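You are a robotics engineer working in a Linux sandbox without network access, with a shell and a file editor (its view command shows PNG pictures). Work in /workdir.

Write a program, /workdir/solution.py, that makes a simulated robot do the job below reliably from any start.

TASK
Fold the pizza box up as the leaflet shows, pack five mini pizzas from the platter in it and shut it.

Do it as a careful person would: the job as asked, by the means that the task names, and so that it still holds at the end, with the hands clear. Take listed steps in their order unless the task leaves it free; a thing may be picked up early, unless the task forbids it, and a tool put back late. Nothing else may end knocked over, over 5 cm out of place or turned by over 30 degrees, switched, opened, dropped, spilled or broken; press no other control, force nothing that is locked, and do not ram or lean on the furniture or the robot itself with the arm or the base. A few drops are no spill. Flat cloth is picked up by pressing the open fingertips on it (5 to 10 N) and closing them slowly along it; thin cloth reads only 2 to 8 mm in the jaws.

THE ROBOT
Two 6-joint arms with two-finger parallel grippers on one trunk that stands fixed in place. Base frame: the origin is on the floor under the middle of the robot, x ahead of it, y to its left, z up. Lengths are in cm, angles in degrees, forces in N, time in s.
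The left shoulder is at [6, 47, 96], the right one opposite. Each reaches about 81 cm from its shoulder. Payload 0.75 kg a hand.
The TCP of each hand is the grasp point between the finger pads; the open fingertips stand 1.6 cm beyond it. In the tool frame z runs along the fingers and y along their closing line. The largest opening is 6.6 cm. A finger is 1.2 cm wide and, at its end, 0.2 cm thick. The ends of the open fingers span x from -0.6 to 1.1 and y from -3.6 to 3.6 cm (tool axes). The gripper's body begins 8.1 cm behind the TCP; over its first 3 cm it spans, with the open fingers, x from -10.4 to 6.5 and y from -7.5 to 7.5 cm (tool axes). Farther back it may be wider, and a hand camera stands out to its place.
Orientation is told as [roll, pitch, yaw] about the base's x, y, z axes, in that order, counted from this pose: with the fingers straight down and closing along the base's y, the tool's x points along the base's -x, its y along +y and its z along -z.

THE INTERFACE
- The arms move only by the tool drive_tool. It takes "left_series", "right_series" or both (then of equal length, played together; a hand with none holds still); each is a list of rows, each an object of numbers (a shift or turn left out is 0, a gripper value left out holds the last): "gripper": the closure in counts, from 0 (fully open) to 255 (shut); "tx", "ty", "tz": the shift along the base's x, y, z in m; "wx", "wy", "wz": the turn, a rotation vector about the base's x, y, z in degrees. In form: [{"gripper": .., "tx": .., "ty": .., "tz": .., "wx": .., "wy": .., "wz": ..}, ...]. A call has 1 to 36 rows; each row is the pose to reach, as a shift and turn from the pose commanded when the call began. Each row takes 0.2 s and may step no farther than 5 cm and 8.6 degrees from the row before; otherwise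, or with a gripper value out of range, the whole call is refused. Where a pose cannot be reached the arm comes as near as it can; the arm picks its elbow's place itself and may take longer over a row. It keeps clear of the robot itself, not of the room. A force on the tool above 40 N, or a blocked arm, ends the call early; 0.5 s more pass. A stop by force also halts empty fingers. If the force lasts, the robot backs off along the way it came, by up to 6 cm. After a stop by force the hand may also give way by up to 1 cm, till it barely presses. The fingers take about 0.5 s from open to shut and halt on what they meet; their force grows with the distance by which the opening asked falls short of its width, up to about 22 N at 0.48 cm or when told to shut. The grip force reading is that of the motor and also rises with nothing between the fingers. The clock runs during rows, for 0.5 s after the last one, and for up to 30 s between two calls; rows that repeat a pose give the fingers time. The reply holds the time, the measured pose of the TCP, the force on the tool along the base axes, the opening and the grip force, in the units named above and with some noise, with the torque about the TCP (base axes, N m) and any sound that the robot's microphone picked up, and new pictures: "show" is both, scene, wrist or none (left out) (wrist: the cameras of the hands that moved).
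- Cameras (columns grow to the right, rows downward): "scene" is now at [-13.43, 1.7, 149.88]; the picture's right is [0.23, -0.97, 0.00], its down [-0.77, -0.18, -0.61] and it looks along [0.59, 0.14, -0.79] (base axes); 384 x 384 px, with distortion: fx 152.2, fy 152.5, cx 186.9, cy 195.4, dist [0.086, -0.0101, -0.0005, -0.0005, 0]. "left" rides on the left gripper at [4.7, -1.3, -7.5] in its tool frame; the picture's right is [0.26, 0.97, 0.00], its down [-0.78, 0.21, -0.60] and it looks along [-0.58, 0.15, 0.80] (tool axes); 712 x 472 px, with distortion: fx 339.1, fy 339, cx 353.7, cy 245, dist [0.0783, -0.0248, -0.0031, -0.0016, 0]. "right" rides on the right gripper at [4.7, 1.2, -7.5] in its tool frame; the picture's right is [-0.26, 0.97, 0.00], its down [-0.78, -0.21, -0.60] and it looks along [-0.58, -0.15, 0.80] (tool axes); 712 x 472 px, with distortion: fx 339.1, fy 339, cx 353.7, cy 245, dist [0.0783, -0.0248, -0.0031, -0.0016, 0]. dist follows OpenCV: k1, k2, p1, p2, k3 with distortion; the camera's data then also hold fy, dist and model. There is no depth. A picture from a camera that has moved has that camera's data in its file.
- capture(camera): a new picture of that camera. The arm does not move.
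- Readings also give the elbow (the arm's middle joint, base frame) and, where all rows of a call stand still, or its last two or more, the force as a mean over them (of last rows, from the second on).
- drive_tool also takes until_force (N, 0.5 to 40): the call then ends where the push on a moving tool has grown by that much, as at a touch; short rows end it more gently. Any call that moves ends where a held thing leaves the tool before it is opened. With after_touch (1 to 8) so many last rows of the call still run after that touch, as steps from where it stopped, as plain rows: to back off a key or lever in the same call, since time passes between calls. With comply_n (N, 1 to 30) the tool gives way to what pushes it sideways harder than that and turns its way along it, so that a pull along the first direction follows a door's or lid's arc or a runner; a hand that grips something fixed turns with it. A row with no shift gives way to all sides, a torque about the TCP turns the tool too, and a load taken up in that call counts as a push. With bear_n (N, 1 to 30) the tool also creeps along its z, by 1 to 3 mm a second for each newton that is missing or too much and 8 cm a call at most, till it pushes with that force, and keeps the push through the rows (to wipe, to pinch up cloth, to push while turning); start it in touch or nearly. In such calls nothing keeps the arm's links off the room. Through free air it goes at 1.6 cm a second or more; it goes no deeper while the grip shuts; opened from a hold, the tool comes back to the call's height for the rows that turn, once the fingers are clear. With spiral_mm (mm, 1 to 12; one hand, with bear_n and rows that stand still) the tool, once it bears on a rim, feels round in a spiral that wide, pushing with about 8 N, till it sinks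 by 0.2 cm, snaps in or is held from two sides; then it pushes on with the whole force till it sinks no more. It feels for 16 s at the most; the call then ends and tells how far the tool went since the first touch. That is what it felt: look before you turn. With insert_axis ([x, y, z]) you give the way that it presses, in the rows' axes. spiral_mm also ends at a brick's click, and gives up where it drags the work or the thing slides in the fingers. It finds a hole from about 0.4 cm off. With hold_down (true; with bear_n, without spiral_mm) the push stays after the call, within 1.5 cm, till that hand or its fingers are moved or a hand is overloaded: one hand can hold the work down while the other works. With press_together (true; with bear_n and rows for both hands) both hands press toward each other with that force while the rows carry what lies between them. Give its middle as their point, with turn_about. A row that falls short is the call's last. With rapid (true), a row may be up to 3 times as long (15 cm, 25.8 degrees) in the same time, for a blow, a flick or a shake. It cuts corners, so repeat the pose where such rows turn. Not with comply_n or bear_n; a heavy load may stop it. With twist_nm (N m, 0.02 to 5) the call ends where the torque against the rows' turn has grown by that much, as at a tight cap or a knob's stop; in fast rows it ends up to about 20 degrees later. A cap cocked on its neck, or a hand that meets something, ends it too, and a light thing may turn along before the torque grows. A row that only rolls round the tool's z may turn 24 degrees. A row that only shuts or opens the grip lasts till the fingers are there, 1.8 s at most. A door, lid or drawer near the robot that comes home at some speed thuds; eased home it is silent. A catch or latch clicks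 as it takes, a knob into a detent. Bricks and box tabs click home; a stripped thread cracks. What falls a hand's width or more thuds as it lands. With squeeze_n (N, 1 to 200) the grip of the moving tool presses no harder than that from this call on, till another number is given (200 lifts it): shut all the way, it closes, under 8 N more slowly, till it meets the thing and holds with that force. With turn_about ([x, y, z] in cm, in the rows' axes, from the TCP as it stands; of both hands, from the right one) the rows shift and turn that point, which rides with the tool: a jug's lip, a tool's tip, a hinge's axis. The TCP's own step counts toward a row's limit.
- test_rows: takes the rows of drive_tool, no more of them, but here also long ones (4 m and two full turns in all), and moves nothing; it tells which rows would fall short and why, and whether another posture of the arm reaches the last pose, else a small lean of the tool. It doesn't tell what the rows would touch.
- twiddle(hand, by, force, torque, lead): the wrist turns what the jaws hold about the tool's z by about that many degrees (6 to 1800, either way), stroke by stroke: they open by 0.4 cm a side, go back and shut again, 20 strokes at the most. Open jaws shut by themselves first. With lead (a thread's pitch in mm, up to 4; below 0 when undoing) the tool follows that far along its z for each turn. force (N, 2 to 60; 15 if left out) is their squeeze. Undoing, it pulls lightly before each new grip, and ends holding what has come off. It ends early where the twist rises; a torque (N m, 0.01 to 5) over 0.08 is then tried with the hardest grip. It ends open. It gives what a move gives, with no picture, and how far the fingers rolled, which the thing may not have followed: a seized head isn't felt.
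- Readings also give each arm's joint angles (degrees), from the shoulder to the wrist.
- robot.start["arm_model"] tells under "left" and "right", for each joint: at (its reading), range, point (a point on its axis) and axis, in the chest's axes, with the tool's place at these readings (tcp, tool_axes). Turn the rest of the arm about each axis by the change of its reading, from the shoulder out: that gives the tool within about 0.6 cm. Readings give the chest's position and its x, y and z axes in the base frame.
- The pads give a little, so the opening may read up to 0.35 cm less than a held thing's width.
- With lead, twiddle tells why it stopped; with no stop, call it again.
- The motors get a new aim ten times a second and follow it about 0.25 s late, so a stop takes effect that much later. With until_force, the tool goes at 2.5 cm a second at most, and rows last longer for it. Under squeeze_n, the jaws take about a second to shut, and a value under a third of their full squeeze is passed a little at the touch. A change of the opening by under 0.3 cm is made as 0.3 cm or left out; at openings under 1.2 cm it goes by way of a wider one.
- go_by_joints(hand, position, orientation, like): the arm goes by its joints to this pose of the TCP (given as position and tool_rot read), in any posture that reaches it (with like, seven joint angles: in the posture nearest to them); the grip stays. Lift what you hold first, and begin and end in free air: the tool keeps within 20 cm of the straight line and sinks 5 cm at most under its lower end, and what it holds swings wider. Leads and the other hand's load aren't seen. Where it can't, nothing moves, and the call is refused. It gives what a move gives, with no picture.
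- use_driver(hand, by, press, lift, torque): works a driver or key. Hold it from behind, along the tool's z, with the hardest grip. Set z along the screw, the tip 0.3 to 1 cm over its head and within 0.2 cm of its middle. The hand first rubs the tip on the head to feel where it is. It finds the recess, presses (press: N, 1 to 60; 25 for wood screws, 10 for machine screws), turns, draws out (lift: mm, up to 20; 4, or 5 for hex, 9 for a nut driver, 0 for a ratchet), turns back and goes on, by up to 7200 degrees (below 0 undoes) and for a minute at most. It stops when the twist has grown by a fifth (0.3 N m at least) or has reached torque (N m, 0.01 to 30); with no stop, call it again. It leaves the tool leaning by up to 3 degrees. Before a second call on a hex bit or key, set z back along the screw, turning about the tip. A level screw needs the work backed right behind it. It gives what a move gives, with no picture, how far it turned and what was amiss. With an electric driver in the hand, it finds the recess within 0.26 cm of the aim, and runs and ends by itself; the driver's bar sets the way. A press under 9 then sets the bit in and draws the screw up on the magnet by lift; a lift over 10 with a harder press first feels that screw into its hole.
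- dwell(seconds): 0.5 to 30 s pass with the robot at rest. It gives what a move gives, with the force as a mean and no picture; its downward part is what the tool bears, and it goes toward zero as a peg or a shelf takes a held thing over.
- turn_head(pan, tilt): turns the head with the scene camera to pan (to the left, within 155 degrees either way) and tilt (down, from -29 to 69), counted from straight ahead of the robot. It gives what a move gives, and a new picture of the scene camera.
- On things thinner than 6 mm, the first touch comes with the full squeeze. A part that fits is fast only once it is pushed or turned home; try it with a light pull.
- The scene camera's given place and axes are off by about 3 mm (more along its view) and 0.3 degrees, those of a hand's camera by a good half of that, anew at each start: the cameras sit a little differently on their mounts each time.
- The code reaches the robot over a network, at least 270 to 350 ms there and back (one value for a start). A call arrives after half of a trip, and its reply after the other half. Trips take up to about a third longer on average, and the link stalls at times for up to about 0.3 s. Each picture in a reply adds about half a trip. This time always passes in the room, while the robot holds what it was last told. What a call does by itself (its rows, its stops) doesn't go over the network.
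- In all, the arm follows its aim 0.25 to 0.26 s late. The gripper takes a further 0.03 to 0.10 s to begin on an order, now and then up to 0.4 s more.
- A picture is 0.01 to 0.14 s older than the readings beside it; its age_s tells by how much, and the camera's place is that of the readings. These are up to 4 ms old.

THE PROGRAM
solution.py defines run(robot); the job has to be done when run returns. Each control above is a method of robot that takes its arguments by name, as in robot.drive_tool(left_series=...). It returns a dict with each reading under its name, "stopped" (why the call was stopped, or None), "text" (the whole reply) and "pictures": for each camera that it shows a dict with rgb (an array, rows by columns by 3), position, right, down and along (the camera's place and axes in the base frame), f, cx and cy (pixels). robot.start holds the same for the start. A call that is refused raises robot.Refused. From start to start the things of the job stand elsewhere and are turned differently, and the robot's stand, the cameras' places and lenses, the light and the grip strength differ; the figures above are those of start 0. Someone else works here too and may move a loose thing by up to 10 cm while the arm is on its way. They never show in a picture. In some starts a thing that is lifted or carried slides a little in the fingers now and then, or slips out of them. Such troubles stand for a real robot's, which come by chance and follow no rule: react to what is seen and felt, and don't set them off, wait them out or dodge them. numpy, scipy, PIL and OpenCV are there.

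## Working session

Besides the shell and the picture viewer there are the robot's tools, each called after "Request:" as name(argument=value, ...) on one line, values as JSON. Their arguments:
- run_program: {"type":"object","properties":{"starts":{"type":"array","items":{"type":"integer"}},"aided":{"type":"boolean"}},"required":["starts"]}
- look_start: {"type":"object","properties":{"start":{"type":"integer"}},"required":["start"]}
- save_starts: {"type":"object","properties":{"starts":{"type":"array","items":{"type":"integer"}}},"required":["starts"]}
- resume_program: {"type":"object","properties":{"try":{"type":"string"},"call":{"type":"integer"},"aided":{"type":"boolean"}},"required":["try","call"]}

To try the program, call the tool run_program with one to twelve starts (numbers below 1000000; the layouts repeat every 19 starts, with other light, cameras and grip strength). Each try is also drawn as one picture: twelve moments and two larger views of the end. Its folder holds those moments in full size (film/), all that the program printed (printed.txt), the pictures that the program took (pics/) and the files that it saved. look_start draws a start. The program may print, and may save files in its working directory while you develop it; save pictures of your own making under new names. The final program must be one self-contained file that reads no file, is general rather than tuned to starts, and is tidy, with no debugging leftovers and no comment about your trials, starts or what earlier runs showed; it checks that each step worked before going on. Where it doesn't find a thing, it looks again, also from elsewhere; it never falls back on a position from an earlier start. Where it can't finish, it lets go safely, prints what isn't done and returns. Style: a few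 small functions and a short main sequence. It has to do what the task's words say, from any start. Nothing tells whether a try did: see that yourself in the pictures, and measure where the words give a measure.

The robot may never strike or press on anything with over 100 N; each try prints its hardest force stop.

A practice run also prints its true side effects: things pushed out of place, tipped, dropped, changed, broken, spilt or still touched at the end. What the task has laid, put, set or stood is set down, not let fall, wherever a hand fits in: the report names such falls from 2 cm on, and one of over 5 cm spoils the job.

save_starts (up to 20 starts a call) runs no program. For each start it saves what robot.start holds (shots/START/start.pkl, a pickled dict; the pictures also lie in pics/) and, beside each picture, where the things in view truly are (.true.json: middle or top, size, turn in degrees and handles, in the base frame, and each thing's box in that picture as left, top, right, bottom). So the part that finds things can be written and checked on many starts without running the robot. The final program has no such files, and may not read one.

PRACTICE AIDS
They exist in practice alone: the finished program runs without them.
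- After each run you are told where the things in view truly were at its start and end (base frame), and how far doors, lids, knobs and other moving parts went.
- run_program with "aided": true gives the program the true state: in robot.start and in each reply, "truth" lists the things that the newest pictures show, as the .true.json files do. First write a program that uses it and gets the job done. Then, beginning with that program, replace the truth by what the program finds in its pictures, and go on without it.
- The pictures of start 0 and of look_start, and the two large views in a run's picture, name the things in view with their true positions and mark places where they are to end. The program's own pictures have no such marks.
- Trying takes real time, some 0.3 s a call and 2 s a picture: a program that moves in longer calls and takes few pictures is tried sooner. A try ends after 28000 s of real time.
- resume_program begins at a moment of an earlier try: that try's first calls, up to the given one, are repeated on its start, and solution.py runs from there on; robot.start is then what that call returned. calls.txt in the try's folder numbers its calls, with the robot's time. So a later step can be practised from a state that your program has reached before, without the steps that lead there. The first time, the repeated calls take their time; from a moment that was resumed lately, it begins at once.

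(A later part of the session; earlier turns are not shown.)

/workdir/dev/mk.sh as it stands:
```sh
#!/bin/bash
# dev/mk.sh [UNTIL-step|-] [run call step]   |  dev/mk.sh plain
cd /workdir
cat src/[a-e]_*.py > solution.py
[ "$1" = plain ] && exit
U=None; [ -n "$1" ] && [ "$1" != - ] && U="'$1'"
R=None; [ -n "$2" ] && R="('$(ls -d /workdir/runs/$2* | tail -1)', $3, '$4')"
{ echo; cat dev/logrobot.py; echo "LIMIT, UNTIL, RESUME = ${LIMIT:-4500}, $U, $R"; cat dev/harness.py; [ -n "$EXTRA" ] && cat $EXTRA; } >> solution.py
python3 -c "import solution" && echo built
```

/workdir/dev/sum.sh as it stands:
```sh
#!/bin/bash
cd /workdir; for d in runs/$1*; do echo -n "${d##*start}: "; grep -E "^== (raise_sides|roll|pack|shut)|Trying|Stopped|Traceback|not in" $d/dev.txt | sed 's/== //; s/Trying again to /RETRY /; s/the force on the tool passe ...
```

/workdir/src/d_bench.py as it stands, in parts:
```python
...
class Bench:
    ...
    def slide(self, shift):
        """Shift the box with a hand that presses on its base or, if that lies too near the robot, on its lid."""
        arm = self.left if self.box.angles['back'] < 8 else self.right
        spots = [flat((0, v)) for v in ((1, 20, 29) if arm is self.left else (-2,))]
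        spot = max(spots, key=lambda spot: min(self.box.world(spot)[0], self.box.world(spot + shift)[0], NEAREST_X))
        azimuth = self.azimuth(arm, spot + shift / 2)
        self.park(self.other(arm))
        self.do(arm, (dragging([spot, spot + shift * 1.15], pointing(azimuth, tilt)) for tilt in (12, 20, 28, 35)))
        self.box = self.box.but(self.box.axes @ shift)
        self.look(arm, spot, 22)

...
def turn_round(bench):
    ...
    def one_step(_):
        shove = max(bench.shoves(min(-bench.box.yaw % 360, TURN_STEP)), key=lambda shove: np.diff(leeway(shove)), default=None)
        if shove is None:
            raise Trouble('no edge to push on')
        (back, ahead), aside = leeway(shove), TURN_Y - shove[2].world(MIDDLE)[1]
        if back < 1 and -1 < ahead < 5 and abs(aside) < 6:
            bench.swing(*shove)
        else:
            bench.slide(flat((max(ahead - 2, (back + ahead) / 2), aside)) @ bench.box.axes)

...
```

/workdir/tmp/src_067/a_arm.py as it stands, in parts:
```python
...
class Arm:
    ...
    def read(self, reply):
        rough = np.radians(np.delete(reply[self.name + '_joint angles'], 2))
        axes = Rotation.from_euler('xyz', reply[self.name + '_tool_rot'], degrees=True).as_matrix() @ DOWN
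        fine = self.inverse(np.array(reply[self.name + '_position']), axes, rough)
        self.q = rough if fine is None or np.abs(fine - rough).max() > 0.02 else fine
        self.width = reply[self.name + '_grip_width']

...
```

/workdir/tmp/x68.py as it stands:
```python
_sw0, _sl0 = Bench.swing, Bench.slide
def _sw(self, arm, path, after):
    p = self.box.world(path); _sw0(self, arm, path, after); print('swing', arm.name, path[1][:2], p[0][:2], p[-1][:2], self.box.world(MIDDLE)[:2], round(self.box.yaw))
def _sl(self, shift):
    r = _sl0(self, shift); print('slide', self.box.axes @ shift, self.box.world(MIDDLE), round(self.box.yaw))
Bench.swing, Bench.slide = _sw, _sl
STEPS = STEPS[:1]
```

Request:
run_program(starts=[7,26,45,16,35,1,9,18], aided=true)

```text
start 7: the program ran to its end; ended at 1031 s after 371 calls; force stops 0; side effects: none; picture: runs/068_start7/film.png
truly, at the start (base frame, cm): pizza box middle [30.2, 18.2, 74.1], turned -175.0 degrees; mini pizza middle [36.9, -29.5, 76.0], turned -63.0 degrees; pizza box inside top [30.2, 18.0, 74.3], turned -175.0 degrees; mini pizza middle [32.2, -37.6, 76.0], turned 7.0 degrees; mini pizza middle [45.5, -29.9, 76.0], turned 157.0 degrees; mini pizza middle [49.2, -38.6, 76.0], turned 87.0 degrees; mini pizza middle [40.7, -38.1, 76.0], turned -133.0 degrees; pizza box back wall middle [31.2, 5.6, 74.1], turned to -0.0 degrees (shut 90.0, open 0.0); pizza box lid middle [32.2, -6.4, 74.1], turned to 0.0 degrees (shut 90.0, open 0.0); pizza box right lid wing middle [21.2, -7.6, 74.1], turned to 0.0 degrees (shut 90.0, open 0.0); pizza box left back ear middle [43.2, 6.7, 74.1], turned to 0.0 degrees (shut 90.0, open 0.0); pizza box left lid wing middle [43.3, -5.8, 74.1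], turned to 0.0 degrees (shut 90.0, open 0.0); pizza box right side middle [18.1, 17.2, 74.1], turned to 0.0 degrees (shut 90.0, open 0.0); pizza box lid flap middle [33.1, -17.9, 74.1], turned to 0.0 degrees (shut 90.0, open 0.0); platter middle [40.9, -33.9, 74.6], turned 87.0 degrees; pizza box left side middle [42.2, 19.2, 74.1], turned to 0.0 degrees (shut 90.0, open 0.0)
truly, at the end (base frame, cm): pizza box middle [16.7, 23.7, 74.2], turned -71.0 degrees; mini pizza middle [36.9, -29.5, 76.0], turned -63.0 degrees; mini pizza middle [32.2, -37.6, 76.0], turned 7.0 degrees; mini pizza middle [45.5, -29.9, 76.0], turned 157.0 degrees; mini pizza middle [49.2, -38.6, 76.0], turned 87.0 degrees; mini pizza middle [40.7, -38.1, 76.0], turned -133.0 degrees; pizza box left side middle [12.7, 35.1, 74.2], turned to 0.0 degrees (shut 90.0, open 0.0); pizza box left back ear middle [24.5, 39.3, 74.2], turned to 0.0 degrees (shut 90.0, open 0.0); pizza box back wall middle [28.5, 27.9, 74.2], turned to -0.0 degrees (shut 90.0, open 0.0); platter middle [40.9, -33.9, 74.6], turned 87.0 degrees; pizza box right side middle [20.7, 12.4, 74.2], turned to 0.0 degrees (shut 90.0, open 0.0); pizza box right back ear middle [32.5, 16.5, 74.2], turned to 0.0 degrees (shut 90.0, open 0.0); pizza box left lid wing middle [36.5, 42.5, 74.2], turned to 0.2 degrees (shut 90.0, open 0.0); pizza box lid middle [39.9, 31.9, 74.2], turned to 0.0 degrees (shut 90.0, open 0.0); pizza box right lid wing middle [43.9, 21.6, 74.2], turned to 0.1 degrees (shut 90.0, open 0.0)
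truly, parts that move: pizza box back wall turns from 90 (shut) to 0 (open) degrees: -0 at the start, -0.1 to -0 on the way, -0 at the end; pizza box lid turns from 90 (shut) to 0 (open) degrees: 0 at the start, 0 to 0.1 on the way, 0 at the end; pizza box right lid wing turns from 90 (shut) to 0 (open) degrees: 0 at the start, 0 to 0.1 on the way, 0.1 at the end; pizza box left back ear turns from 90 (shut) to 0 (open) degrees: 0 at the start, 0 to 0 on the way, 0 at the end; pizza box left lid wing turns from 90 (shut) to 0 (open) degrees: 0 at the start, 0 to 0.2 on the way, 0.2 at the end; pizza box right side turns from 90 (shut) to 0 (open) degrees: 0 at the start, 0 to 0 on the way, 0 at the end; pizza box lid flap turns from 90 (shut) to 0 (open) degrees: 0 at the start, 0 to 0.2 on the way, -0 at the end; pizza box left side turns from 90 (shut) to 0 (open) degrees: 0 at the start, 0 to 0 on the way, 0 at the end
Stopped: could not turn the blank round. Not done: lay out, raise sides, tuck ears, raise front, roll front, raise lid, pack, shut.
END [ 16.7  23.7 -71. ] side- 0 be- 0 back -0 fe- -0 front -1 top -0 side+ 0 inner -0

start 26: the program ran to its end; ended at 944 s after 337 calls; force stops 0; side effects: none; picture: runs/068_start26/film.png
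truly, at the start (base frame, cm): pizza box middle [30.2, 18.2, 74.1], turned -175.0 degrees; mini pizza middle [36.9, -29.5, 76.0], turned -63.0 degrees; pizza box inside top [30.2, 18.0, 74.3], turned -175.0 degrees; mini pizza middle [32.2, -37.6, 76.0], turned 7.0 degrees; mini pizza middle [45.5, -29.9, 76.0], turned 157.0 degrees; mini pizza middle [49.2, -38.6, 76.0], turned 87.0 degrees; mini pizza middle [40.7, -38.1, 76.0], turned -133.0 degrees; pizza box lid middle [32.2, -6.4, 74.1], turned to 0.0 degrees (shut 90.0, open 0.0); pizza box back wall middle [31.2, 5.6, 74.1], turned to -0.0 degrees (shut 90.0, open 0.0); pizza box right lid wing middle [21.2, -7.6, 74.1], turned to 0.0 degrees (shut 90.0, open 0.0); pizza box left lid wing middle [43.3, -5.8, 74.1], turned to 0.0 degrees (shut 90.0, open 0.0); platter middle [40.9, -33.9, 74.6], turned 87.0 degrees; pizza box left back ear middle [43.2, 6.7, 74.1], turned to 0.0 degrees (shut 90.0, open 0.0); pizza box lid flap middle [33.1, -17.9, 74.1], turned to 0.0 degrees (shut 90.0, open 0.0); pizza box right side middle [18.1, 17.2, 74.1], turned to 0.0 degrees (shut 90.0, open 0.0); pizza box left side middle [42.2, 19.2, 74.1], turned to 0.0 degrees (shut 90.0, open 0.0)
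truly, at the end (base frame, cm): pizza box middle [18.2, 22.7, 74.2], turned -81.0 degrees; mini pizza middle [36.9, -29.5, 76.0], turned -63.0 degrees; mini pizza middle [32.2, -37.6, 76.0], turned 7.0 degrees; mini pizza middle [45.5, -29.9, 76.0], turned 157.0 degrees; mini pizza middle [49.2, -38.6, 76.0], turned 87.0 degrees; mini pizza middle [40.7, -38.1, 76.0], turned -133.0 degrees; pizza box back wall middle [30.6, 24.7, 74.2], turned to -0.0 degrees (shut 90.0, open 0.0); pizza box left back ear middle [28.6, 36.6, 74.2], turned to 0.0 degrees (shut 90.0, open 0.0); pizza box left side middle [16.2, 34.6, 74.2], turned to 0.0 degrees (shut 90.0, open 0.0); platter middle [40.9, -33.9, 74.6], turned 87.0 degrees; pizza box right back ear middle [32.5, 12.8, 74.2], turned to 0.1 degrees (shut 90.0, open 0.0); pizza box right side middle [20.1, 10.8, 74.2], turned to 0.0 degrees (shut 90.0, open 0.0); pizza box lid middle [42.5, 26.6, 74.1], turned to 0.0 degrees (shut 90.0, open 0.0); pizza box left lid wing middle [41.0, 37.6, 74.2], turned to 0.2 degrees (shut 90.0, open 0.0); pizza box right lid wing middle [44.6, 15.7, 74.2], turned to 0.2 degrees (shut 90.0, open 0.0); pizza box lid flap middle [53.9, 28.5, 74.2], turned to 0.1 degrees (shut 90.0, open 0.0)
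truly, parts that move: pizza box lid turns from 90 (shut) to 0 (open) degrees: 0 at the start, 0 to 0.1 on the way, 0 at the end; pizza box back wall turns from 90 (shut) to 0 (open) degrees: -0 at the start, -0.1 to -0 on the way, -0 at the end; pizza box right lid wing turns from 90 (shut) to 0 (open) degrees: 0 at the start, 0 to 0.2 on the way, 0.2 at the end; pizza box left lid wing turns from 90 (shut) to 0 (open) degrees: 0 at the start, 0 to 0.2 on the way, 0.2 at the end; pizza box left back ear turns from 90 (shut) to 0 (open) degrees: 0 at the start, 0 to 0 on the way, 0 at the end; pizza box lid flap turns from 90 (shut) to 0 (open) degrees: 0 at the start, 0 to 0.2 on the way, 0.1 at the end; pizza box right side turns from 90 (shut) to 0 (open) degrees: 0 at the start, 0 to 0 on the way, 0 at the end; pizza box left side turns from 90 (shut) to 0 (open) degrees: 0 at the start, 0 to 0 on the way, 0 at the end
Stopped: could not turn the blank round. Not done: lay out, raise sides, tuck ears, raise front, roll front, raise lid, pack, shut.
END [ 18.2  22.7 -81. ] back -0 be- 0 side- 0 be+ 0 side+ 0 lid 0 wing- 0 front -1

start 45: the program ran to its end; ended at 971 s after 342 calls; force stops 0; side effects: none; picture: runs/068_start45/film.png
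truly, at the start (base frame, cm): pizza box middle [30.2, 18.2, 74.1], turned -175.0 degrees; mini pizza middle [36.9, -29.5, 76.0], turned -63.0 degrees; pizza box inside top [30.2, 18.0, 74.3], turned -175.0 degrees; mini pizza middle [32.2, -37.6, 76.0], turned 7.0 degrees; mini pizza middle [45.5, -29.9, 76.0], turned 157.0 degrees; mini pizza middle [49.2, -38.6, 76.0], turned 87.0 degrees; mini pizza middle [40.7, -38.1, 76.0], turned -133.0 degrees; pizza box back wall middle [31.2, 5.6, 74.1], turned to -0.0 degrees (shut 90.0, open 0.0); pizza box left back ear middle [43.2, 6.7, 74.1], turned to 0.0 degrees (shut 90.0, open 0.0); pizza box lid middle [32.2, -6.4, 74.1], turned to 0.0 degrees (shut 90.0, open 0.0); platter middle [40.9, -33.9, 74.6], turned 87.0 degrees; pizza box left lid wing middle [43.3, -5.8, 74.1], turned to 0.0 degrees (shut 90.0, open 0.0); pizza box left side middle [42.2, 19.2, 74.1], turned to 0.0 degrees (shut 90.0, open 0.0); pizza box right lid wing middle [21.2, -7.6, 74.1], turned to 0.0 degrees (shut 90.0, open 0.0); pizza box lid flap middle [33.1, -17.9, 74.1], turned to 0.0 degrees (shut 90.0, open 0.0); pizza box front wall middle [29.1, 30.7, 74.1], turned to -0.0 degrees (shut 90.0, open 0.0)
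truly, at the end (base frame, cm): pizza box middle [16.4, 24.5, 74.2], turned -68.0 degrees; mini pizza middle [36.9, -29.5, 76.0], turned -63.0 degrees; mini pizza middle [32.2, -37.6, 76.0], turned 7.0 degrees; mini pizza middle [45.5, -29.9, 76.0], turned 157.0 degrees; mini pizza middle [49.2, -38.6, 76.0], turned 87.0 degrees; mini pizza middle [40.7, -38.1, 76.0], turned -133.0 degrees; pizza box left back ear middle [23.5, 40.3, 74.2], turned to 0.0 degrees (shut 90.0, open 0.0); pizza box back wall middle [28.0, 29.2, 74.2], turned to -0.1 degrees (shut 90.0, open 0.0); platter middle [40.9, -33.9, 74.6], turned 87.0 degrees; pizza box right side middle [20.9, 13.3, 74.2], turned to 0.0 degrees (shut 90.0, open 0.0); pizza box right back ear middle [32.5, 18.0, 74.2], turned to 0.0 degrees (shut 90.0, open 0.0); pizza box left lid wing middle [35.3, 44.1, 74.2], turned to 0.2 degrees (shut 90.0, open 0.0); pizza box lid middle [39.2, 33.7, 74.2], turned to 0.0 degrees (shut 90.0, open 0.0); pizza box right lid wing middle [43.7, 23.6, 74.2], turned to 0.2 degrees (shut 90.0, open 0.0)
truly, parts that move: pizza box back wall turns from 90 (shut) to 0 (open) degrees: -0 at the start, -0.1 to -0 on the way, -0.1 at the end; pizza box left back ear turns from 90 (shut) to 0 (open) degrees: 0 at the start, 0 to 0.1 on the way, 0 at the end; pizza box lid turns from 90 (shut) to 0 (open) degrees: 0 at the start, 0 to 0.1 on the way, 0 at the end; pizza box left lid wing turns from 90 (shut) to 0 (open) degrees: 0 at the start, 0 to 0.2 on the way, 0.2 at the end; pizza box left side turns from 90 (shut) to 0 (open) degrees: 0 at the start, 0 to 0.1 on the way, 0 at the end; pizza box right lid wing turns from 90 (shut) to 0 (open) degrees: 0 at the start, 0 to 0.2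 on the way, 0.2 at the end; pizza box lid flap turns from 90 (shut) to 0 (open) degrees: 0 at the start, 0 to 0.2 on the way, 0 at the end; pizza box front wall turns from 90 (shut) to 0 (open) degrees: -0 at the start, -1 to -0 on the way, -0.8 at the end
Stopped: could not turn the blank round. Not done: lay out, raise sides, tuck ears, raise front, roll front, raise lid, pack, shut.
END [ 16.4  24.5 -68. ] side- 0 be- 0 back -0 fe- -0 front -1 top -0 side+ 0 inner -0

start 16: the program ran to its end; ended at 1524 s after 529 calls; force stops 0; side effects: none; picture: runs/068_start16/film.png
truly, at the start (base frame, cm): pizza box middle [34.3, 5.0, 74.1], turned 2.0 degrees; mini pizza middle [49.1, -42.9, 76.0], turned 113.0 degrees; pizza box inside top [34.3, 5.2, 74.3], turned 2.0 degrees; mini pizza middle [40.0, -40.6, 76.0], turned 43.0 degrees; mini pizza middle [45.3, -26.3, 76.0], turned -167.0 degrees; mini pizza middle [47.2, -34.6, 76.0], turned -27.0 degrees; mini pizza middle [38.1, -32.3, 76.0], turned -97.0 degrees; pizza box front wall middle [34.9, -7.5, 74.1], turned to -0.0 degrees (shut 90.0, open 0.0); pizza box wall top middle [35.0, -10.3, 74.1], turned to -0.0 degrees (shut 90.0, open 0.0); platter middle [43.1, -35.5, 74.6], turned -167.0 degrees; pizza box inner wall middle [35.1, -12.9, 74.1], turned to 0.0 degrees (shut 90.0, open 0.0); pizza box right side middle [46.4, 5.6, 74.1], turned to 0.0 degrees (shut 90.0, open 0.0); pizza box right front ear middle [46.9, -7.2, 74.1], turned to -0.0 degrees (shut 90.0, open 0.0); pizza box left side middle [22.3, 4.5, 74.1], turned to 0.0 degrees (shut 90.0, open 0.0); pizza box left front ear middle [22.8, -8.2, 74.1], turned to -0.0 degrees (shut 90.0, open 0.0); pizza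 box back wall middle [33.8, 17.6, 74.1], turned to -0.0 degrees (shut 90.0, open 0.0)
truly, at the end (base frame, cm): pizza box middle [40.9, -0.4, 74.1], turned 1.0 degrees; pizza box inside top [40.9, -0.3, 74.3], turned 1.0 degrees; platter middle [43.1, -35.5, 74.6], turned -167.0 degrees; pizza box left front ear middle [34.4, -10.4, 76.6], turned to 89.6 degrees (shut 90.0, open 0.0); pizza box wall top middle [41.2, -10.3, 79.0], turned to 86.8 degrees (shut 90.0, open 0.0); pizza box left back ear middle [33.7, 9.2, 76.6], turned to 89.9 degrees (shut 90.0, open 0.0); pizza box front wall middle [41.2, -10.6, 76.6], turned to 89.4 degrees (shut 90.0, open 0.0); pizza box back wall middle [40.7, 9.8, 76.6], turned to 87.7 degrees (shut 90.0, open 0.0); pizza box inner wall middle [41.2, -9.9, 76.6], turned to 92.4 degrees (shut 90.0, open 0.0); pizza box lid flap middle [41.2, -9.5, 76.8], turned to 86.8 degrees (shut 90.0, open 0.0); pizza box right back ear middle [47.7, 9.5, 76.6], turned to 89.9 degrees (shut 90.0, open 0.0); pizza box left side middle [31.3, -0.7, 76.6], turned to 89.3 degrees (shut 90.0, open 0.0); pizza box left lid wing middle [31.7, -0.3, 76.9], turned to 89.5 degrees (shut 90.0, open 0.0); pizza box lid middle [40.9, 0.2, 78.8], turned to 92.9 degrees (shut 90.0, open 0.0)
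truly, parts that move: pizza box front wall turns from 90 (shut) to 0 (open) degrees: -0 at the start, -0.1 to 99.2 on the way, 89.4 at the end; pizza box wall top turns from 90 (shut) to 0 (open) degrees: -0 at the start, -0 to 87 on the way, 86.8 at the end; pizza box inner wall turns from 90 (shut) to 0 (open) degrees: 0 at the start, 0 to 113.9 on the way, 92.4 at the end; pizza box right side turns from 90 (shut) to 0 (open) degrees: 0 at the start, 0 to 137.9 on the way, 89.3 at the end; pizza box right front ear turns from 90 (shut) to 0 (open) degrees: -0 at the start, -5.8 to 140.7 on the way, 89.6 at the end; pizza box left side turns from 90 (shut) to 0 (open) degrees: 0 at the start, 0 to 136.7 on the way, 89.3 at the end; pizza box left front ear turns from 90 (shut) to 0 (open) degrees: -0 at the start, -4.1 to 144.1 on the way, 89.6 at the end; pizza box back wall turns from 90 (shut) to 0 (open) degrees: -0 at the start, -0.2 to 90.5 on the way, 87.7 at the end
END [40.9 -0.4  1. ] fe- 90 top 87 be- 90 front 89 back 88 inner 92 flap 87 be+ 90 side- 89 wing- 90 lid 93

start 35: the program ran to its end; ended at 1396 s after 479 calls; force stops 0; side effects: none; picture: runs/068_start35/film.png
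truly, at the start (base frame, cm): pizza box middle [34.3, 5.0, 74.1], turned 2.0 degrees; mini pizza middle [49.1, -42.9, 76.0], turned 113.0 degrees; pizza box inside top [34.3, 5.2, 74.3], turned 2.0 degrees; mini pizza middle [40.0, -40.6, 76.0], turned 43.0 degrees; mini pizza middle [45.3, -26.3, 76.0], turned -167.0 degrees; mini pizza middle [47.2, -34.6, 76.0], turned -27.0 degrees; mini pizza middle [38.1, -32.3, 76.0], turned -97.0 degrees; pizza box left side middle [22.3, 4.5, 74.1], turned to 0.0 degrees (shut 90.0, open 0.0); pizza box left front ear middle [22.8, -8.2, 74.1], turned to -0.0 degrees (shut 90.0, open 0.0); pizza box front wall middle [34.9, -7.5, 74.1], turned to -0.0 degrees (shut 90.0, open 0.0); pizza box wall top middle [35.0, -10.3, 74.1], turned to -0.0 degrees (shut 90.0, open 0.0); pizza box inner wall middle [35.1, -12.9, 74.1], turned to 0.0 degrees (shut 90.0, open 0.0); platter middle [43.1, -35.5, 74.6], turned -167.0 degrees; pizza box right side middle [46.4, 5.6, 74.1], turned to 0.0 degrees (shut 90.0, open 0.0); pizza box left back ear middle [21.7, 17.0, 74.1], turned to 0.0 degrees (shut 90.0, open 0.0); pizza box back wall middle [33.8, 17.6, 74.1], turned to -0.0 degrees (shut 90.0, open 0.0)
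truly, at the end (base frame, cm): pizza box middle [40.0, -2.0, 74.1], turned -3.0 degrees; pizza box inside top [40.0, -1.9, 74.3], turned -3.0 degrees; platter middle [43.1, -35.5, 74.6], turned -167.0 degrees; pizza box wall top middle [39.5, -11.9, 79.0], turned to 90.1 degrees (shut 90.0, open 0.0); pizza box front wall middle [39.5, -12.2, 76.6], turned to 89.4 degrees (shut 90.0, open 0.0); pizza box inner wall middle [39.5, -11.5, 76.6], turned to 89.0 degrees (shut 90.0, open 0.0); pizza box lid flap middle [39.5, -11.1, 76.5], turned to 85.8 degrees (shut 90.0, open 0.0); pizza box left back ear middle [33.5, 8.1, 76.5], turned to 89.4 degrees (shut 90.0, open 0.0); pizza box back wall middle [40.5, 8.2, 76.6], turned to 87.5 degrees (shut 90.0, open 0.0); pizza box left side middle [30.3, -1.6, 76.6], turned to 90.0 degrees (shut 90.0, open 0.0); pizza box right back ear middle [47.4, 7.4, 76.6], turned to 89.5 degrees (shut 90.0, open 0.0); pizza box lid middle [40.0, -1.3, 78.7], turned to 93.9 degrees (shut 90.0, open 0.0); pizza box right lid wing middle [49.0, -2.1, 76.8], turned to 95.0 degrees (shut 90.0, open 0.0); pizza box right side middle [49.6, -2.5, 76.6], turned to 89.4 degrees (shut 90.0, open 0.0)
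truly, parts that move: pizza box left side turns from 90 (shut) to 0 (open) degrees: 0 at the start, 0 to 135.9 on the way, 90 at the end; pizza box left front ear turns from 90 (shut) to 0 (open) degrees: -0 at the start, -2.5 to 145.1 on the way, 89.6 at the end; pizza box front wall turns from 90 (shut) to 0 (open) degrees: -0 at the start, -0.1 to 99.9 on the way, 89.4 at the end; pizza box wall top turns from 90 (shut) to 0 (open) degrees: -0 at the start, -0 to 97.8 on the way, 90.1 at the end; pizza box inner wall turns from 90 (shut) to 0 (open) degrees: 0 at the start, 0 to 110.6 on the way, 89 at the end; pizza box right side turns from 90 (shut) to 0 (open) degrees: 0 at the start, 0 to 134.4 on the way, 89.4 at the end; pizza box left back ear turns from 90 (shut) to 0 (open) degrees: 0 at the start, -2.5 to 172 on the way, 89.4 at the end; pizza box back wall turns from 90 (shut) to 0 (open) degrees: -0 at the start, -0.1 to 90.5 on the way, 87.5 at the end
END [40. -2. -3.] top 90 front 89 inner 89 flap 86 be- 89 back 88 side- 90 be+ 90 wing- 91 lid 94 wing+ 95 side+ 89

start 1: the program ran to its end; ended at 1408 s after 475 calls; force stops 0; side effects: none; picture: runs/068_start1/film.png
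truly, at the start (base frame, cm): pizza box middle [37.2, 8.8, 74.1], turned -14.0 degrees; mini pizza middle [42.3, -36.9, 76.0], turned 53.0 degrees; pizza box inside top [37.2, 9.0, 74.3], turned -14.0 degrees; mini pizza middle [39.5, -27.9, 76.0], turned -17.0 degrees; mini pizza middle [45.8, -22.0, 76.0], turned -157.0 degrees; mini pizza middle [48.4, -31.1, 76.0], turned -87.0 degrees; mini pizza middle [54.6, -25.2, 76.0], turned 133.0 degrees; pizza box front wall middle [34.2, -3.4, 74.1], turned to -0.0 degrees (shut 90.0, open 0.0); pizza box wall top middle [33.5, -6.1, 74.1], turned to -0.0 degrees (shut 90.0, open 0.0); pizza box inner wall middle [32.9, -8.7, 74.1], turned to 0.0 degrees (shut 90.0, open 0.0); pizza box left front ear middle [22.4, -0.7, 74.1], turned to -0.0 degrees (shut 90.0, open 0.0); pizza box right front ear middle [45.8, -6.5, 74.1], turned to -0.0 degrees (shut 90.0, open 0.0); pizza box left side middle [25.5, 11.7, 74.1], turned to 0.0 degrees (shut 90.0, open 0.0); pizza box right side middle [48.9, 5.9, 74.1], turned to 0.0 degrees (shut 90.0, open 0.0); pizza box back wall middle [40.2, 21.0, 74.1], turned to -0.0 degrees (shut 90.0, open 0.0); pizza box left back ear middle [28.5, 23.9, 74.1], turned to 0.0 degrees (shut 90.0, open 0.0)
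truly, at the end (base frame, cm): pizza box middle [40.7, 0.2, 74.1], turned -1.0 degrees; pizza box inside top [40.7, 0.4, 74.3], turned -1.0 degrees; platter middle [45.5, -28.0, 74.6], turned 133.0 degrees; pizza box left back ear middle [33.9, 10.2, 76.6], turned to 89.4 degrees (shut 90.0, open 0.0); pizza box wall top middle [40.5, -9.6, 79.0], turned to 88.7 degrees (shut 90.0, open 0.0); pizza box back wall middle [40.8, 10.5, 76.6], turned to 87.5 degrees (shut 90.0, open 0.0); pizza box front wall middle [40.5, -10.0, 76.6], turned to 89.4 degrees (shut 90.0, open 0.0); pizza box inner wall middle [40.5, -9.3, 76.6], turned to 90.5 degrees (shut 90.0, open 0.0); pizza box lid flap middle [40.5, -8.8, 76.5], turned to 85.9 degrees (shut 90.0, open 0.0); pizza box right back ear middle [47.8, 9.9, 76.6], turned to 89.5 degrees (shut 90.0, open 0.0); pizza box lid middle [40.7, 0.9, 78.7], turned to 93.8 degrees (shut 90.0, open 0.0); pizza box left side middle [31.0, 0.4, 76.6], turned to 89.7 degrees (shut 90.0, open 0.0); pizza box right lid wing middle [49.7, 0.5, 76.8], turned to 95.4 degrees (shut 90.0, open 0.0)
truly, parts that move: pizza box front wall turns from 90 (shut) to 0 (open) degrees: -0 at the start, -0.2 to 97.8 on the way, 89.4 at the end; pizza box wall top turns from 90 (shut) to 0 (open) degrees: -0 at the start, -0 to 88.8 on the way, 88.7 at the end; pizza box inner wall turns from 90 (shut) to 0 (open) degrees: 0 at the start, 0 to 114.8 on the way, 90.5 at the end; pizza box left front ear turns from 90 (shut) to 0 (open) degrees: -0 at the start, -5.3 to 143.6 on the way, 89.6 at the end; pizza box right front ear turns from 90 (shut) to 0 (open) degrees: -0 at the start, -7.8 to 140.3 on the way, 89.6 at the end; pizza box left side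 turns from 90 (shut) to 0 (open) degrees: 0 at the start, 0 to 137.6 on the way, 89.7 at the end; pizza box right side turns from 90 (shut) to 0 (open) degrees: 0 at the start, 0 to 138.3 on the way, 89.4 at the end; pizza box back wall turns from 90 (shut) to 0 (open) degrees: -0 at the start, -0.2 to 90.5 on the way, 87.5 at the end
END [40.7  0.2 -1. ] be- 89 top 89 back 88 front 89 inner 90 flap 86 be+ 90 wing- 90 lid 94 side- 90 wing+ 95

start 9: the program ran to its end; ended at 1334 s after 449 calls; force stops 0; side effects: none; picture: runs/068_start9/film.png
truly, at the start (base frame, cm): pizza box middle [37.5, 3.2, 74.1], turned -27.0 degrees; mini pizza middle [32.1, -33.5, 76.0], turned -81.0 degrees; pizza box inside top [37.6, 3.3, 74.3], turned -27.0 degrees; mini pizza middle [25.1, -39.9, 76.0], turned -11.0 degrees; mini pizza middle [41.0, -46.0, 76.0], turned 69.0 degrees; mini pizza middle [40.1, -36.7, 76.0], turned 139.0 degrees; mini pizza middle [33.0, -42.9, 76.0], turned -151.0 degrees; pizza box front wall middle [31.9, -8.1, 74.1], turned to 0.0 degrees (shut 90.0, open 0.0); pizza box left front ear middle [21.1, -2.8, 74.1], turned to 0.0 degrees (shut 90.0, open 0.0); pizza box wall top middle [30.7, -10.5, 74.1], turned to 0.0 degrees (shut 90.0, open 0.0); pizza box left side middle [26.7, 8.6, 74.1], turned to 0.0 degrees (shut 90.0, open 0.0); pizza box inner wall middle [29.5, -12.9, 74.1], turned to 0.0 degrees (shut 90.0, open 0.0); pizza box right front ear middle [42.6, -13.6, 74.1], turned to -0.0 degrees (shut 90.0, open 0.0); pizza box right side middle [48.3, -2.2, 74.1], turned to 0.0 degrees (shut 90.0, open 0.0); pizza box back wall middle [43.2, 14.4, 74.1], turned to -0.0 degrees (shut 90.0, open 0.0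); pizza box left back ear middle [32.4, 19.8, 74.1], turned to 0.0 degrees (shut 90.0, open 0.0)
truly, at the end (base frame, cm): pizza box middle [42.2, -1.8, 74.1], turned 2.0 degrees; pizza box inside top [42.2, -1.6, 74.3], turned 2.0 degrees; platter middle [34.5, -39.0, 74.6], turned 69.0 degrees; pizza box left front ear middle [35.7, -11.8, 76.6], turned to 89.6 degrees (shut 90.0, open 0.0); pizza box wall top middle [42.5, -11.6, 79.0], turned to 87.8 degrees (shut 90.0, open 0.0); pizza box front wall middle [42.5, -12.0, 76.6], turned to 89.4 degrees (shut 90.0, open 0.0); pizza box inner wall middle [42.5, -11.3, 76.6], turned to 91.3 degrees (shut 90.0, open 0.0); pizza box left back ear middle [35.0, 7.8, 76.6], turned to 89.8 degrees (shut 90.0, open 0.0); pizza box lid flap middle [42.5, -10.8, 76.7], turned to 86.5 degrees (shut 90.0, open 0.0); pizza box back wall middle [41.9, 8.5, 76.6], turned to 87.6 degrees (shut 90.0, open 0.0); pizza box right back ear middle [48.9, 8.2, 76.6], turned to 89.8 degrees (shut 90.0, open 0.0); pizza box left side middle [32.5, -2.1, 76.6], turned to 89.3 degrees (shut 90.0, open 0.0); pizza box left lid wing middle [33.0, -1.7, 76.9], turned to 90.5 degrees (shut 90.0, open 0.0); pizza box lid middle [42.2, -1.1, 78.8], turned to 93.3 degrees (shut 90.0, open 0.0); pizza box right lid wing middle [51.2, -1.2, 76.9], turned to 97.0 degrees (shut 90.0, open 0.0)
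truly, parts that move: pizza box front wall turns from 90 (shut) to 0 (open) degrees: 0 at the start, -0.1 to 99 on the way, 89.4 at the end; pizza box left front ear turns from 90 (shut) to 0 (open) degrees: 0 at the start, -4.1 to 144.9 on the way, 89.6 at the end; pizza box wall top turns from 90 (shut) to 0 (open) degrees: 0 at the start, 0 to 97.2 on the way, 87.8 at the end; pizza box left side turns from 90 (shut) to 0 (open) degrees: 0 at the start, 0 to 136.7 on the way, 89.3 at the end; pizza box inner wall turns from 90 (shut) to 0 (open) degrees: 0 at the start, 0 to 117.6 on the way, 91.3 at the end; pizza box right front ear turns from 90 (shut) to 0 (open) degrees: -0 at the start, -4.6 to 142.2 on the way, 89.6 at the end; pizza box right side turns from 90 (shut) to 0 (open) degrees: 0 at the start, 0 to 137.4 on the way, 89.1 at the end; pizza box back wall turns from 90 (shut) to 0 (open) degrees: -0 at the start, -0.6 to 90.5 on the way, 87.6 at the end
END [42.2 -1.8  2. ] fe- 90 top 88 front 89 inner 91 be- 90 flap 86 back 88 be+ 90 side- 89 wing- 90 lid 93 wing+ 97

start 18: the program ran to its end; ended at 1374 s after 452 calls; force stops 0; side effects: none; picture: runs/068_start18/film.png
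truly, at the start (base frame, cm): pizza box middle [42.4, 7.4, 74.1], turned -22.0 degrees; mini pizza middle [36.7, -35.2, 76.0], turned 106.0 degrees; pizza box inside top [42.5, 7.6, 74.3], turned -22.0 degrees; mini pizza middle [41.3, -43.4, 76.0], turned 36.0 degrees; mini pizza middle [41.5, -28.1, 76.0], turned -114.0 degrees; mini pizza middle [46.1, -36.3, 76.0], turned 176.0 degrees; mini pizza middle [32.0, -42.2, 76.0], turned -34.0 degrees; pizza box left front ear middle [26.5, 0.0, 74.1], turned to -0.0 degrees (shut 90.0, open 0.0); pizza box wall top middle [36.8, -6.8, 74.1], turned to 0.0 degrees (shut 90.0, open 0.0); pizza box inner wall middle [35.8, -9.3, 74.1], turned to 0.0 degrees (shut 90.0, open 0.0); pizza box front wall middle [37.8, -4.3, 74.1], turned to -0.0 degrees (shut 90.0, open 0.0); pizza box left side middle [31.2, 11.9, 74.1], turned to 0.0 degrees (shut 90.0, open 0.0); pizza box right front ear middle [49.0, -8.8, 74.1], turned to -0.0 degrees (shut 90.0, open 0.0); platter middle [40.2, -37.5, 74.6], turned -34.0 degrees; pizza box right side middle [53.7, 3.0, 74.1], turned to 0.0 degrees (shut 90.0, open 0.0); pizza box left back ear middle [35.8, 23.5, 74.1], turned to 0.0 degrees (shut 90.0, open 0.0)
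truly, at the end (base frame, cm): pizza box middle [40.3, -0.4, 74.1], turned -2.0 degrees; pizza box inside top [40.3, -0.3, 74.3], turned -2.0 degrees; platter middle [40.2, -37.5, 74.6], turned -34.0 degrees; pizza box wall top middle [40.0, -10.3, 79.0], turned to 88.2 degrees (shut 90.0, open 0.0); pizza box left front ear middle [33.2, -10.1, 76.6], turned to 89.6 degrees (shut 90.0, open 0.0); pizza box left back ear middle [33.6, 9.6, 76.6], turned to 89.6 degrees (shut 90.0, open 0.0); pizza box front wall middle [39.9, -10.6, 76.6], turned to 89.4 degrees (shut 90.0, open 0.0); pizza box inner wall middle [40.0, -9.9, 76.6], turned to 90.9 degrees (shut 90.0, open 0.0); pizza box lid flap middle [40.0, -9.5, 76.6], turned to 86.0 degrees (shut 90.0, open 0.0); pizza box back wall middle [40.6, 9.8, 76.6], turned to 87.5 degrees (shut 90.0, open 0.0); pizza box right back ear middle [47.6, 9.2, 76.6], turned to 89.6 degrees (shut 90.0, open 0.0); pizza box left side middle [30.6, -0.1, 76.6], turned to 89.4 degrees (shut 90.0, open 0.0); pizza box left lid wing middle [31.1, 0.3, 76.8], turned to 90.1 degrees (shut 90.0, open 0.0); pizza box lid middle [40.3, 0.3, 78.7], turned to 93.7 degrees (shut 90.0, open 0.0); pizza box right lid wing middle [49.3, -0.3, 76.8], turned to 95.9 degrees (shut 90.0, open 0.0); pizza box right side middle [50.0, -0.8, 76.6], turned to 89.4 degrees (shut 90.0, open 0.0)
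truly, parts that move: pizza box left front ear turns from 90 (shut) to 0 (open) degrees: -0 at the start, -3.1 to 143.6 on the way, 89.6 at the end; pizza box wall top turns from 90 (shut) to 0 (open) degrees: 0 at the start, 0 to 95.9 on the way, 88.2 at the end; pizza box inner wall turns from 90 (shut) to 0 (open) degrees: 0 at the start, 0 to 114.5 on the way, 90.9 at the end; pizza box front wall turns from 90 (shut) to 0 (open) degrees: -0 at the start, -0.1 to 99.9 on the way, 89.4 at the end; pizza box left side turns from 90 (shut) to 0 (open) degrees: 0 at the start, 0 to 136.3 on the way, 89.4 at the end; pizza box right front ear turns from 90 (shut) to 0 (open) degrees: -0 at the start, -3.6 to 142.2 on the way, 89.6 at the end; pizza box right side turns from 90 (shut) to 0 (open) degrees: 0 at the start, 0 to 136.6 on the way, 89.4 at the end; pizza box left back ear turns from 90 (shut) to 0 (open) degrees: 0 at the start, -3 to 171.6 on the way, 89.6 at the end
END [40.3 -0.4 -2. ] top 88 fe- 90 be- 90 front 89 inner 91 flap 86 back 88 be+ 90 side- 89 wing- 90 lid 94 wing+ 96 side+ 89
```

```bash
cd /workdir; cp -r src tmp/src_068; cut -c1-150 runs/068_start7/dev.txt | sed -n 1,70p
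```

```text
== lay_out at #0
#5 0s search (31.0 18.5 -177) err 0.80 0.30 -2.0  | 
    misfit l0.7 l0.6 l0.3 l0.4 l0.6 r0.4 r0.7 r0.3 r0.4 r0.7 r0.4 []
    misfit l0.5 l0.5 l0.4 l0.5 l0.2 r0.5 r0.9 r0.4 r0.2 r0.5 r0.3 []
    misfit l0.5 l0.5 l0.4 l0.5 l0.2 r0.5 r0.9 r0.4 r0.2 r0.5 r0.3 l0.2 r0.0 [0.12, 0.0]
#37 0s calibrated z 73.86 (30.0 18.3 -175) err -0.17 -0.02 -0.1  | 
    left [ 0.55  0.36  0.09 -3.1   0.36  1.78] [ 0.1  -0.23 -0.2 ] [ 0.02 -0.03  0.   -0.02  0.11] [0.96 0.96 1.03 0.84]
    right [ 0.34  0.33 -0.37 -0.58 -0.72 -4.66] [-0.03  0.14 -0.07] [-0.05 -0.11 -0.04  0.01  0.  ] [0.96 1.27 1.08 1.13]
#43 116s slide (37.4 28.3 -177) err -0.12 0.25 0.0 [76 0.67] | 
#48 132s swing (30.6 26.7 -161) err -0.10 0.15 -0.1 [114 0.68] | 
#54 146s slide (27.6 27.9 -164) err -0.20 0.01 0.2 [100 0.77] | 
#59 164s swing (29.5 29.8 -149) err -0.09 0.02 0.5 [123 0.70] | 
#65 179s slide (24.0 27.0 -156) err -0.24 -0.11 -0.1 [99 0.64] | 
#70 198s swing (25.8 28.9 -141) err 0.04 -0.22 0.4 [124 0.75] | 
#76 212s slide (21.1 26.2 -147) err -0.17 -0.07 0.7 [98 0.54] | 
#81 230s swing (22.1 28.2 -133) err -0.18 0.12 0.0 [119 0.70] | 
#87 245s slide (19.0 25.1 -138) err -0.18 -0.07 0.0 [92 0.66] | 
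#92 263s swing (19.6 27.2 -122) err -0.19 0.15 0.2 [108 0.63] | 
#98 278s slide (17.4 23.5 -125) err -0.11 -0.08 0.5 [95 0.73] | 
#103 296s swing (17.7 25.3 -110) err -0.14 0.07 0.4 [100 0.50] | 
#108 315s swing (16.8 26.6 -92) err -0.07 0.05 0.7 [105 0.47] | 
#114 330s slide (17.4 20.2 -98) err -0.07 -0.05 0.6 [99 0.63] | 
#119 348s swing (16.8 22.9 -84) err 0.07 -0.09 -0.0 [94 0.38] | 
#126 370s swing (15.1 24.8 -69) err 0.00 -0.12 0.8 [84 0.17][207 0.36] | 
#136 394s slide (17.9 22.2 -86) err 0.02 0.03 -0.1 [20 0.01][57 0.02][317 0.67] | 
#143 415s swing (16.3 24.0 -71) err 0.01 -0.04 0.7 [93 0.21][201 0.39] | 
#151 434s slide (18.2 22.0 -87) err 0.04 -0.02 0.3 [19 0.02][213 0.75] | 
#158 456s swing (16.7 23.7 -71) err -0.04 -0.04 0.7 [87 0.22][206 0.43] | 
#166 474s slide (18.2 22.0 -87) err 0.04 -0.01 0.5 [16 0.01][222 0.78] | 
#173 497s swing (16.6 23.7 -71) err -0.01 -0.08 0.1 [87 0.19][192 0.44] | 
#181 515s slide (18.5 22.0 -86) err 0.02 -0.02 0.1 [16 0.02][228 0.84] | 
#188 537s swing (16.9 23.7 -70) err 0.04 -0.05 0.6 [86 0.20][207 0.45] | 
#196 556s slide (18.2 22.3 -85) err 0.02 0.00 0.4 [15 0.01][229 0.77] | 
#203 578s swing (16.5 23.9 -70) err 0.03 -0.01 0.3 [90 0.20][204 0.43] | 
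#211 597s slide (18.4 22.1 -86) err 0.00 -0.02 0.4 [16 0.01][216 0.76] | 
#218 619s swing (16.7 23.7 -70) err -0.02 -0.03 0.6 [88 0.19][204 0.41] | 
#226 637s slide (18.4 22.2 -85) err -0.03 -0.03 -0.0 [14 0.00][225 0.77] | 
#233 659s swing (16.7 23.8 -70) err -0.01 -0.09 0.2 [81 0.19][201 0.43] | 
#241 678s slide (18.3 22.3 -84) err 0.04 -0.01 -0.3 [16 0.01][236 0.85] | 
#248 700s swing (16.6 24.0 -69) err -0.05 -0.05 0.7 [84 0.20][198 0.44] | 
#256 719s slide (18.2 22.2 -86) err -0.00 -0.03 0.5 [19 0.01][222 0.74] | 
#263 741s swing (16.5 23.7 -70) err 0.03 -0.10 0.7 [84 0.18][197 0.42] | 
#271 760s slide (18.3 22.2 -85) err -0.02 0.02 0.1 [16 0.00][228 0.81] | 
#278 782s swing (16.6 23.9 -70) err -0.02 -0.05 0.2 [84 0.19][207 0.42] | 
#286 800s slide (18.4 22.2 -85) err -0.02 0.01 0.5 [17 0.00][221 0.72] | 
#293 822s swing (16.7 23.9 -70) err -0.03 -0.04 0.4 [88 0.19][208 0.45] | 
#301 841s slide (18.2 22.2 -85) err 0.01 0.04 -0.2 [16 0.02][228 0.79] | 
#308 863s swing (16.5 23.8 -70) err 0.01 -0.06 0.3 [93 0.19][206 0.43] | 
#316 882s slide (18.4 22.1 -85) err -0.01 -0.01 0.6 [20 0.02][222 0.81] | 
#323 904s swing (16.7 23.7 -70) err -0.02 -0.10 0.8 [97 0.20][199 0.41] | 
#331 922s slide (18.4 22.3 -84) err -0.05 0.06 0.6 [12 0.00][222 0.77] | 
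#338 945s swing (16.6 23.9 -69) err 0.02 -0.05 0.7 [89 0.18][208 0.43] | 
#346 964s slide (18.3 22.1 -86) err 0.05 0.00 0.3 [17 0.02][211 0.78] | 
#353 986s swing (16.6 23.7 -70) err -0.01 -0.06 -0.2 [78 0.18][194 0.40] | 
#361 1004s slide (18.4 22.1 -86) err -0.01 -0.04 0.4 [15 0.01][219 0.75] | 
#368 1027s swing (16.7 23.7 -70) err -0.04 -0.02 0.7 [85 0.19][194 0.44] | 
Stopped: could not turn the blank round. Not done: lay out, raise sides, tuck ears, raise front, roll front, raise lid, pack, shut.
END [ 16.7  23.7 -71. ] side- 0 be- 0 back -0 fe- -0 front -1 top -0 side+ 0 inner -0
```

View /workdir/runs/068_start7/film.png

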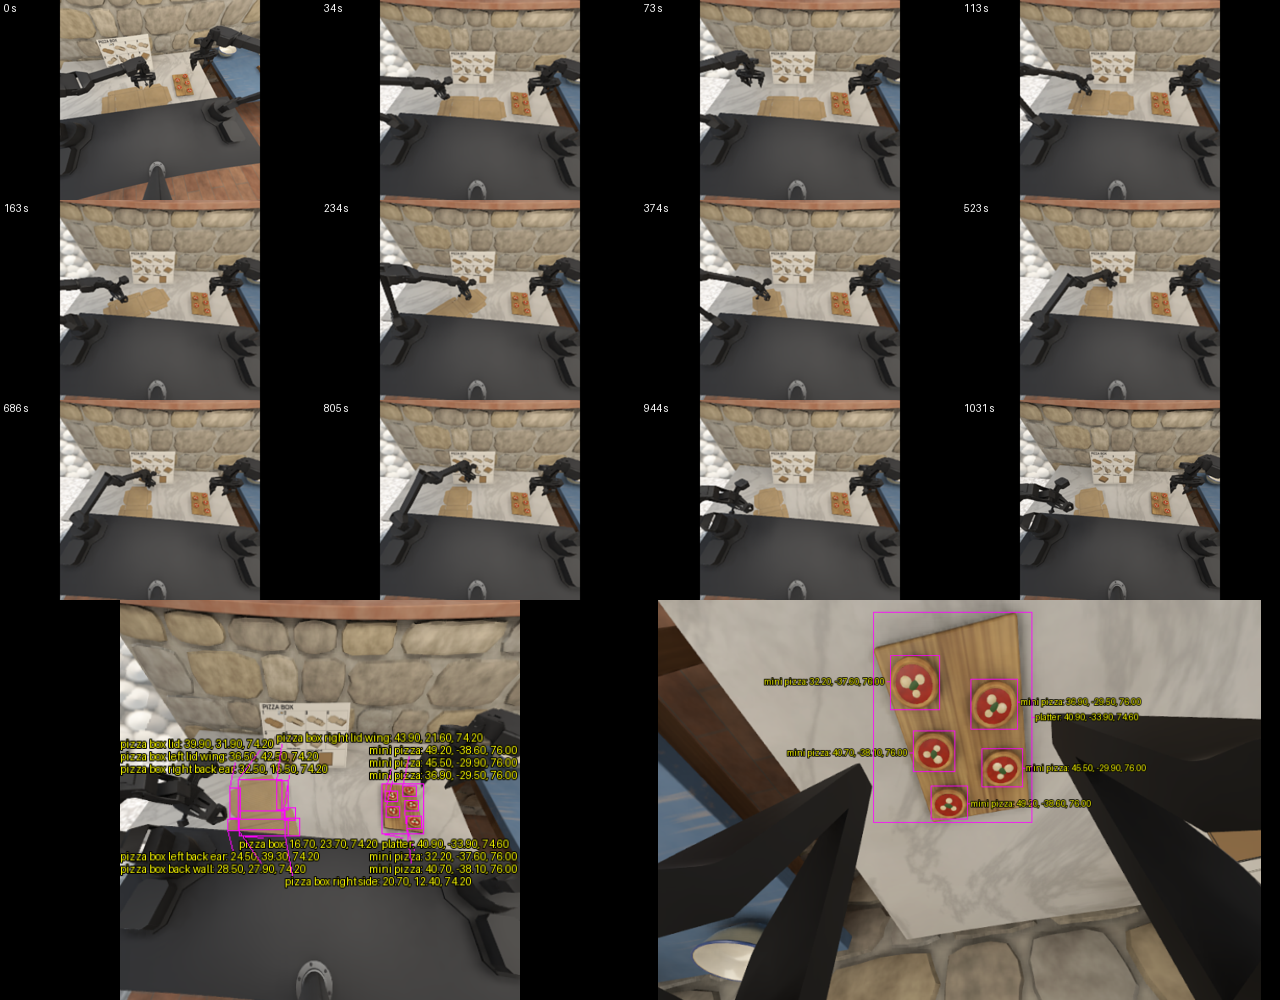

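```bash
cd /workdir; python3 - <<'E'
s=open('src/d_bench.py').read()
s=s.replace("((1, 20, 29) if arm is self.left else (-2,))","((1, 8, 12, 17, 22) if arm is self.left else (-2,))")
s=s.replace("if back < 1 and -1 < ahead < 5 and abs(aside) < 6:","if back < 1 and -1 < ahead < 6 and abs(aside) < 10:")
open('src/d_bench.py','w').write(s)
E
EXTRA=tmp/x68.py timeout 300 python3 dev/mock.py 7 | cut -c1-170; dev/sum.sh 068 2>/dev/null | cut -c1-220 | tail -40
```

```text
start 7
        (choice 2) lay_out/take_shots
slide [ 8.  12.8  0. ] [38.9 23.  74. ] -175
swing left [ -9.2 -18.3] [47.6 50.2] [33.7 49.9] [34.5 22. ] -159
slide [-6.8 -2.   0. ] [27.7 20.  74. ] -159
        (choice 2) one_step/swing
swing left [ 8.4 35.6] [28.  -9.4] [41.2 -5.1] [31.3 22. ] -143
slide [-7.6 -3.   0. ] [23.7 19.  74. ] -143
        (choice 2) one_step/swing
swing left [ 8.4 35.6] [32.2 -9.1] [43.6 -1.3] [26.6 22. ] -127
slide [-4.3 -3.7  0. ] [22.4 18.3 74. ] -127
        (choice 2) one_step/swing
swing left [ 8.4 35.6] [38.3 -6.4] [47.2  4.3] [24.4 22. ] -111
swing left [ 8.4 35.6] [46.5  2.6] [52.1 15.3] [25.3 26.1] -95
swing left [ 8.4 35.6] [51.9 13.5] [53.8 27.3] [25.1 30.2] -79
slide [ -0.9 -12.2   0. ] [24.2 18.1 74. ] -79
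swing left [ 8.4 35.6] [53.2 13.3] [51.3 27. ] [22.8 22. ] -63
swing left [ 8.4 35.6] [52.1 25.4] [46.4 38.1] [20.5 25.4] -47
slide [ 7.6 -6.   0. ] [28.1 19.4 74. ] -47
swing left [ 8.4 35.6] [55.2 30.7] [46.3 41.3] [24.8 22. ] -31
slide [ 6.9 -2.2  0. ] [31.7 19.8 74. ] -31
swing left [13.2 28. ] [54.8 29.3] [44.5 37.9] [26.6 22. ] -15
slide [ 9.9 -0.7  0. ] [36.5 21.3 74. ] -15
swing left [13.2 28. ] [56.1 36.8] [44.5 42. ] [31.3 22. ] 0
slide [10.2 -7.   0. ] [41.5 15.  74. ] 0
7 done calls 139 clock 405 pics 32 
1: raise_sides#66;roll_front#217;pack#373;shut#441;
16: raise_sides#65;roll_front#217;pack#406;shut#495;
18: raise_sides#62;roll_front#194;pack#350;shut#418;
26: RETRY turn the blank round: the box is not where it was;Stopped: could not turn the blank round. ;
35: raise_sides#59;roll_front#191;pack#367;shut#445;
45: RETRY turn the blank round: the box is not where it was;Stopped: could not turn the blank round. ;
7: Stopped: could not turn the blank round. ;
9: raise_sides#62;roll_front#194;pack#344;shut#415;
```

```bash
cd /workdir; LIMIT=4200 dev/mk.sh -
```

```text
built
```

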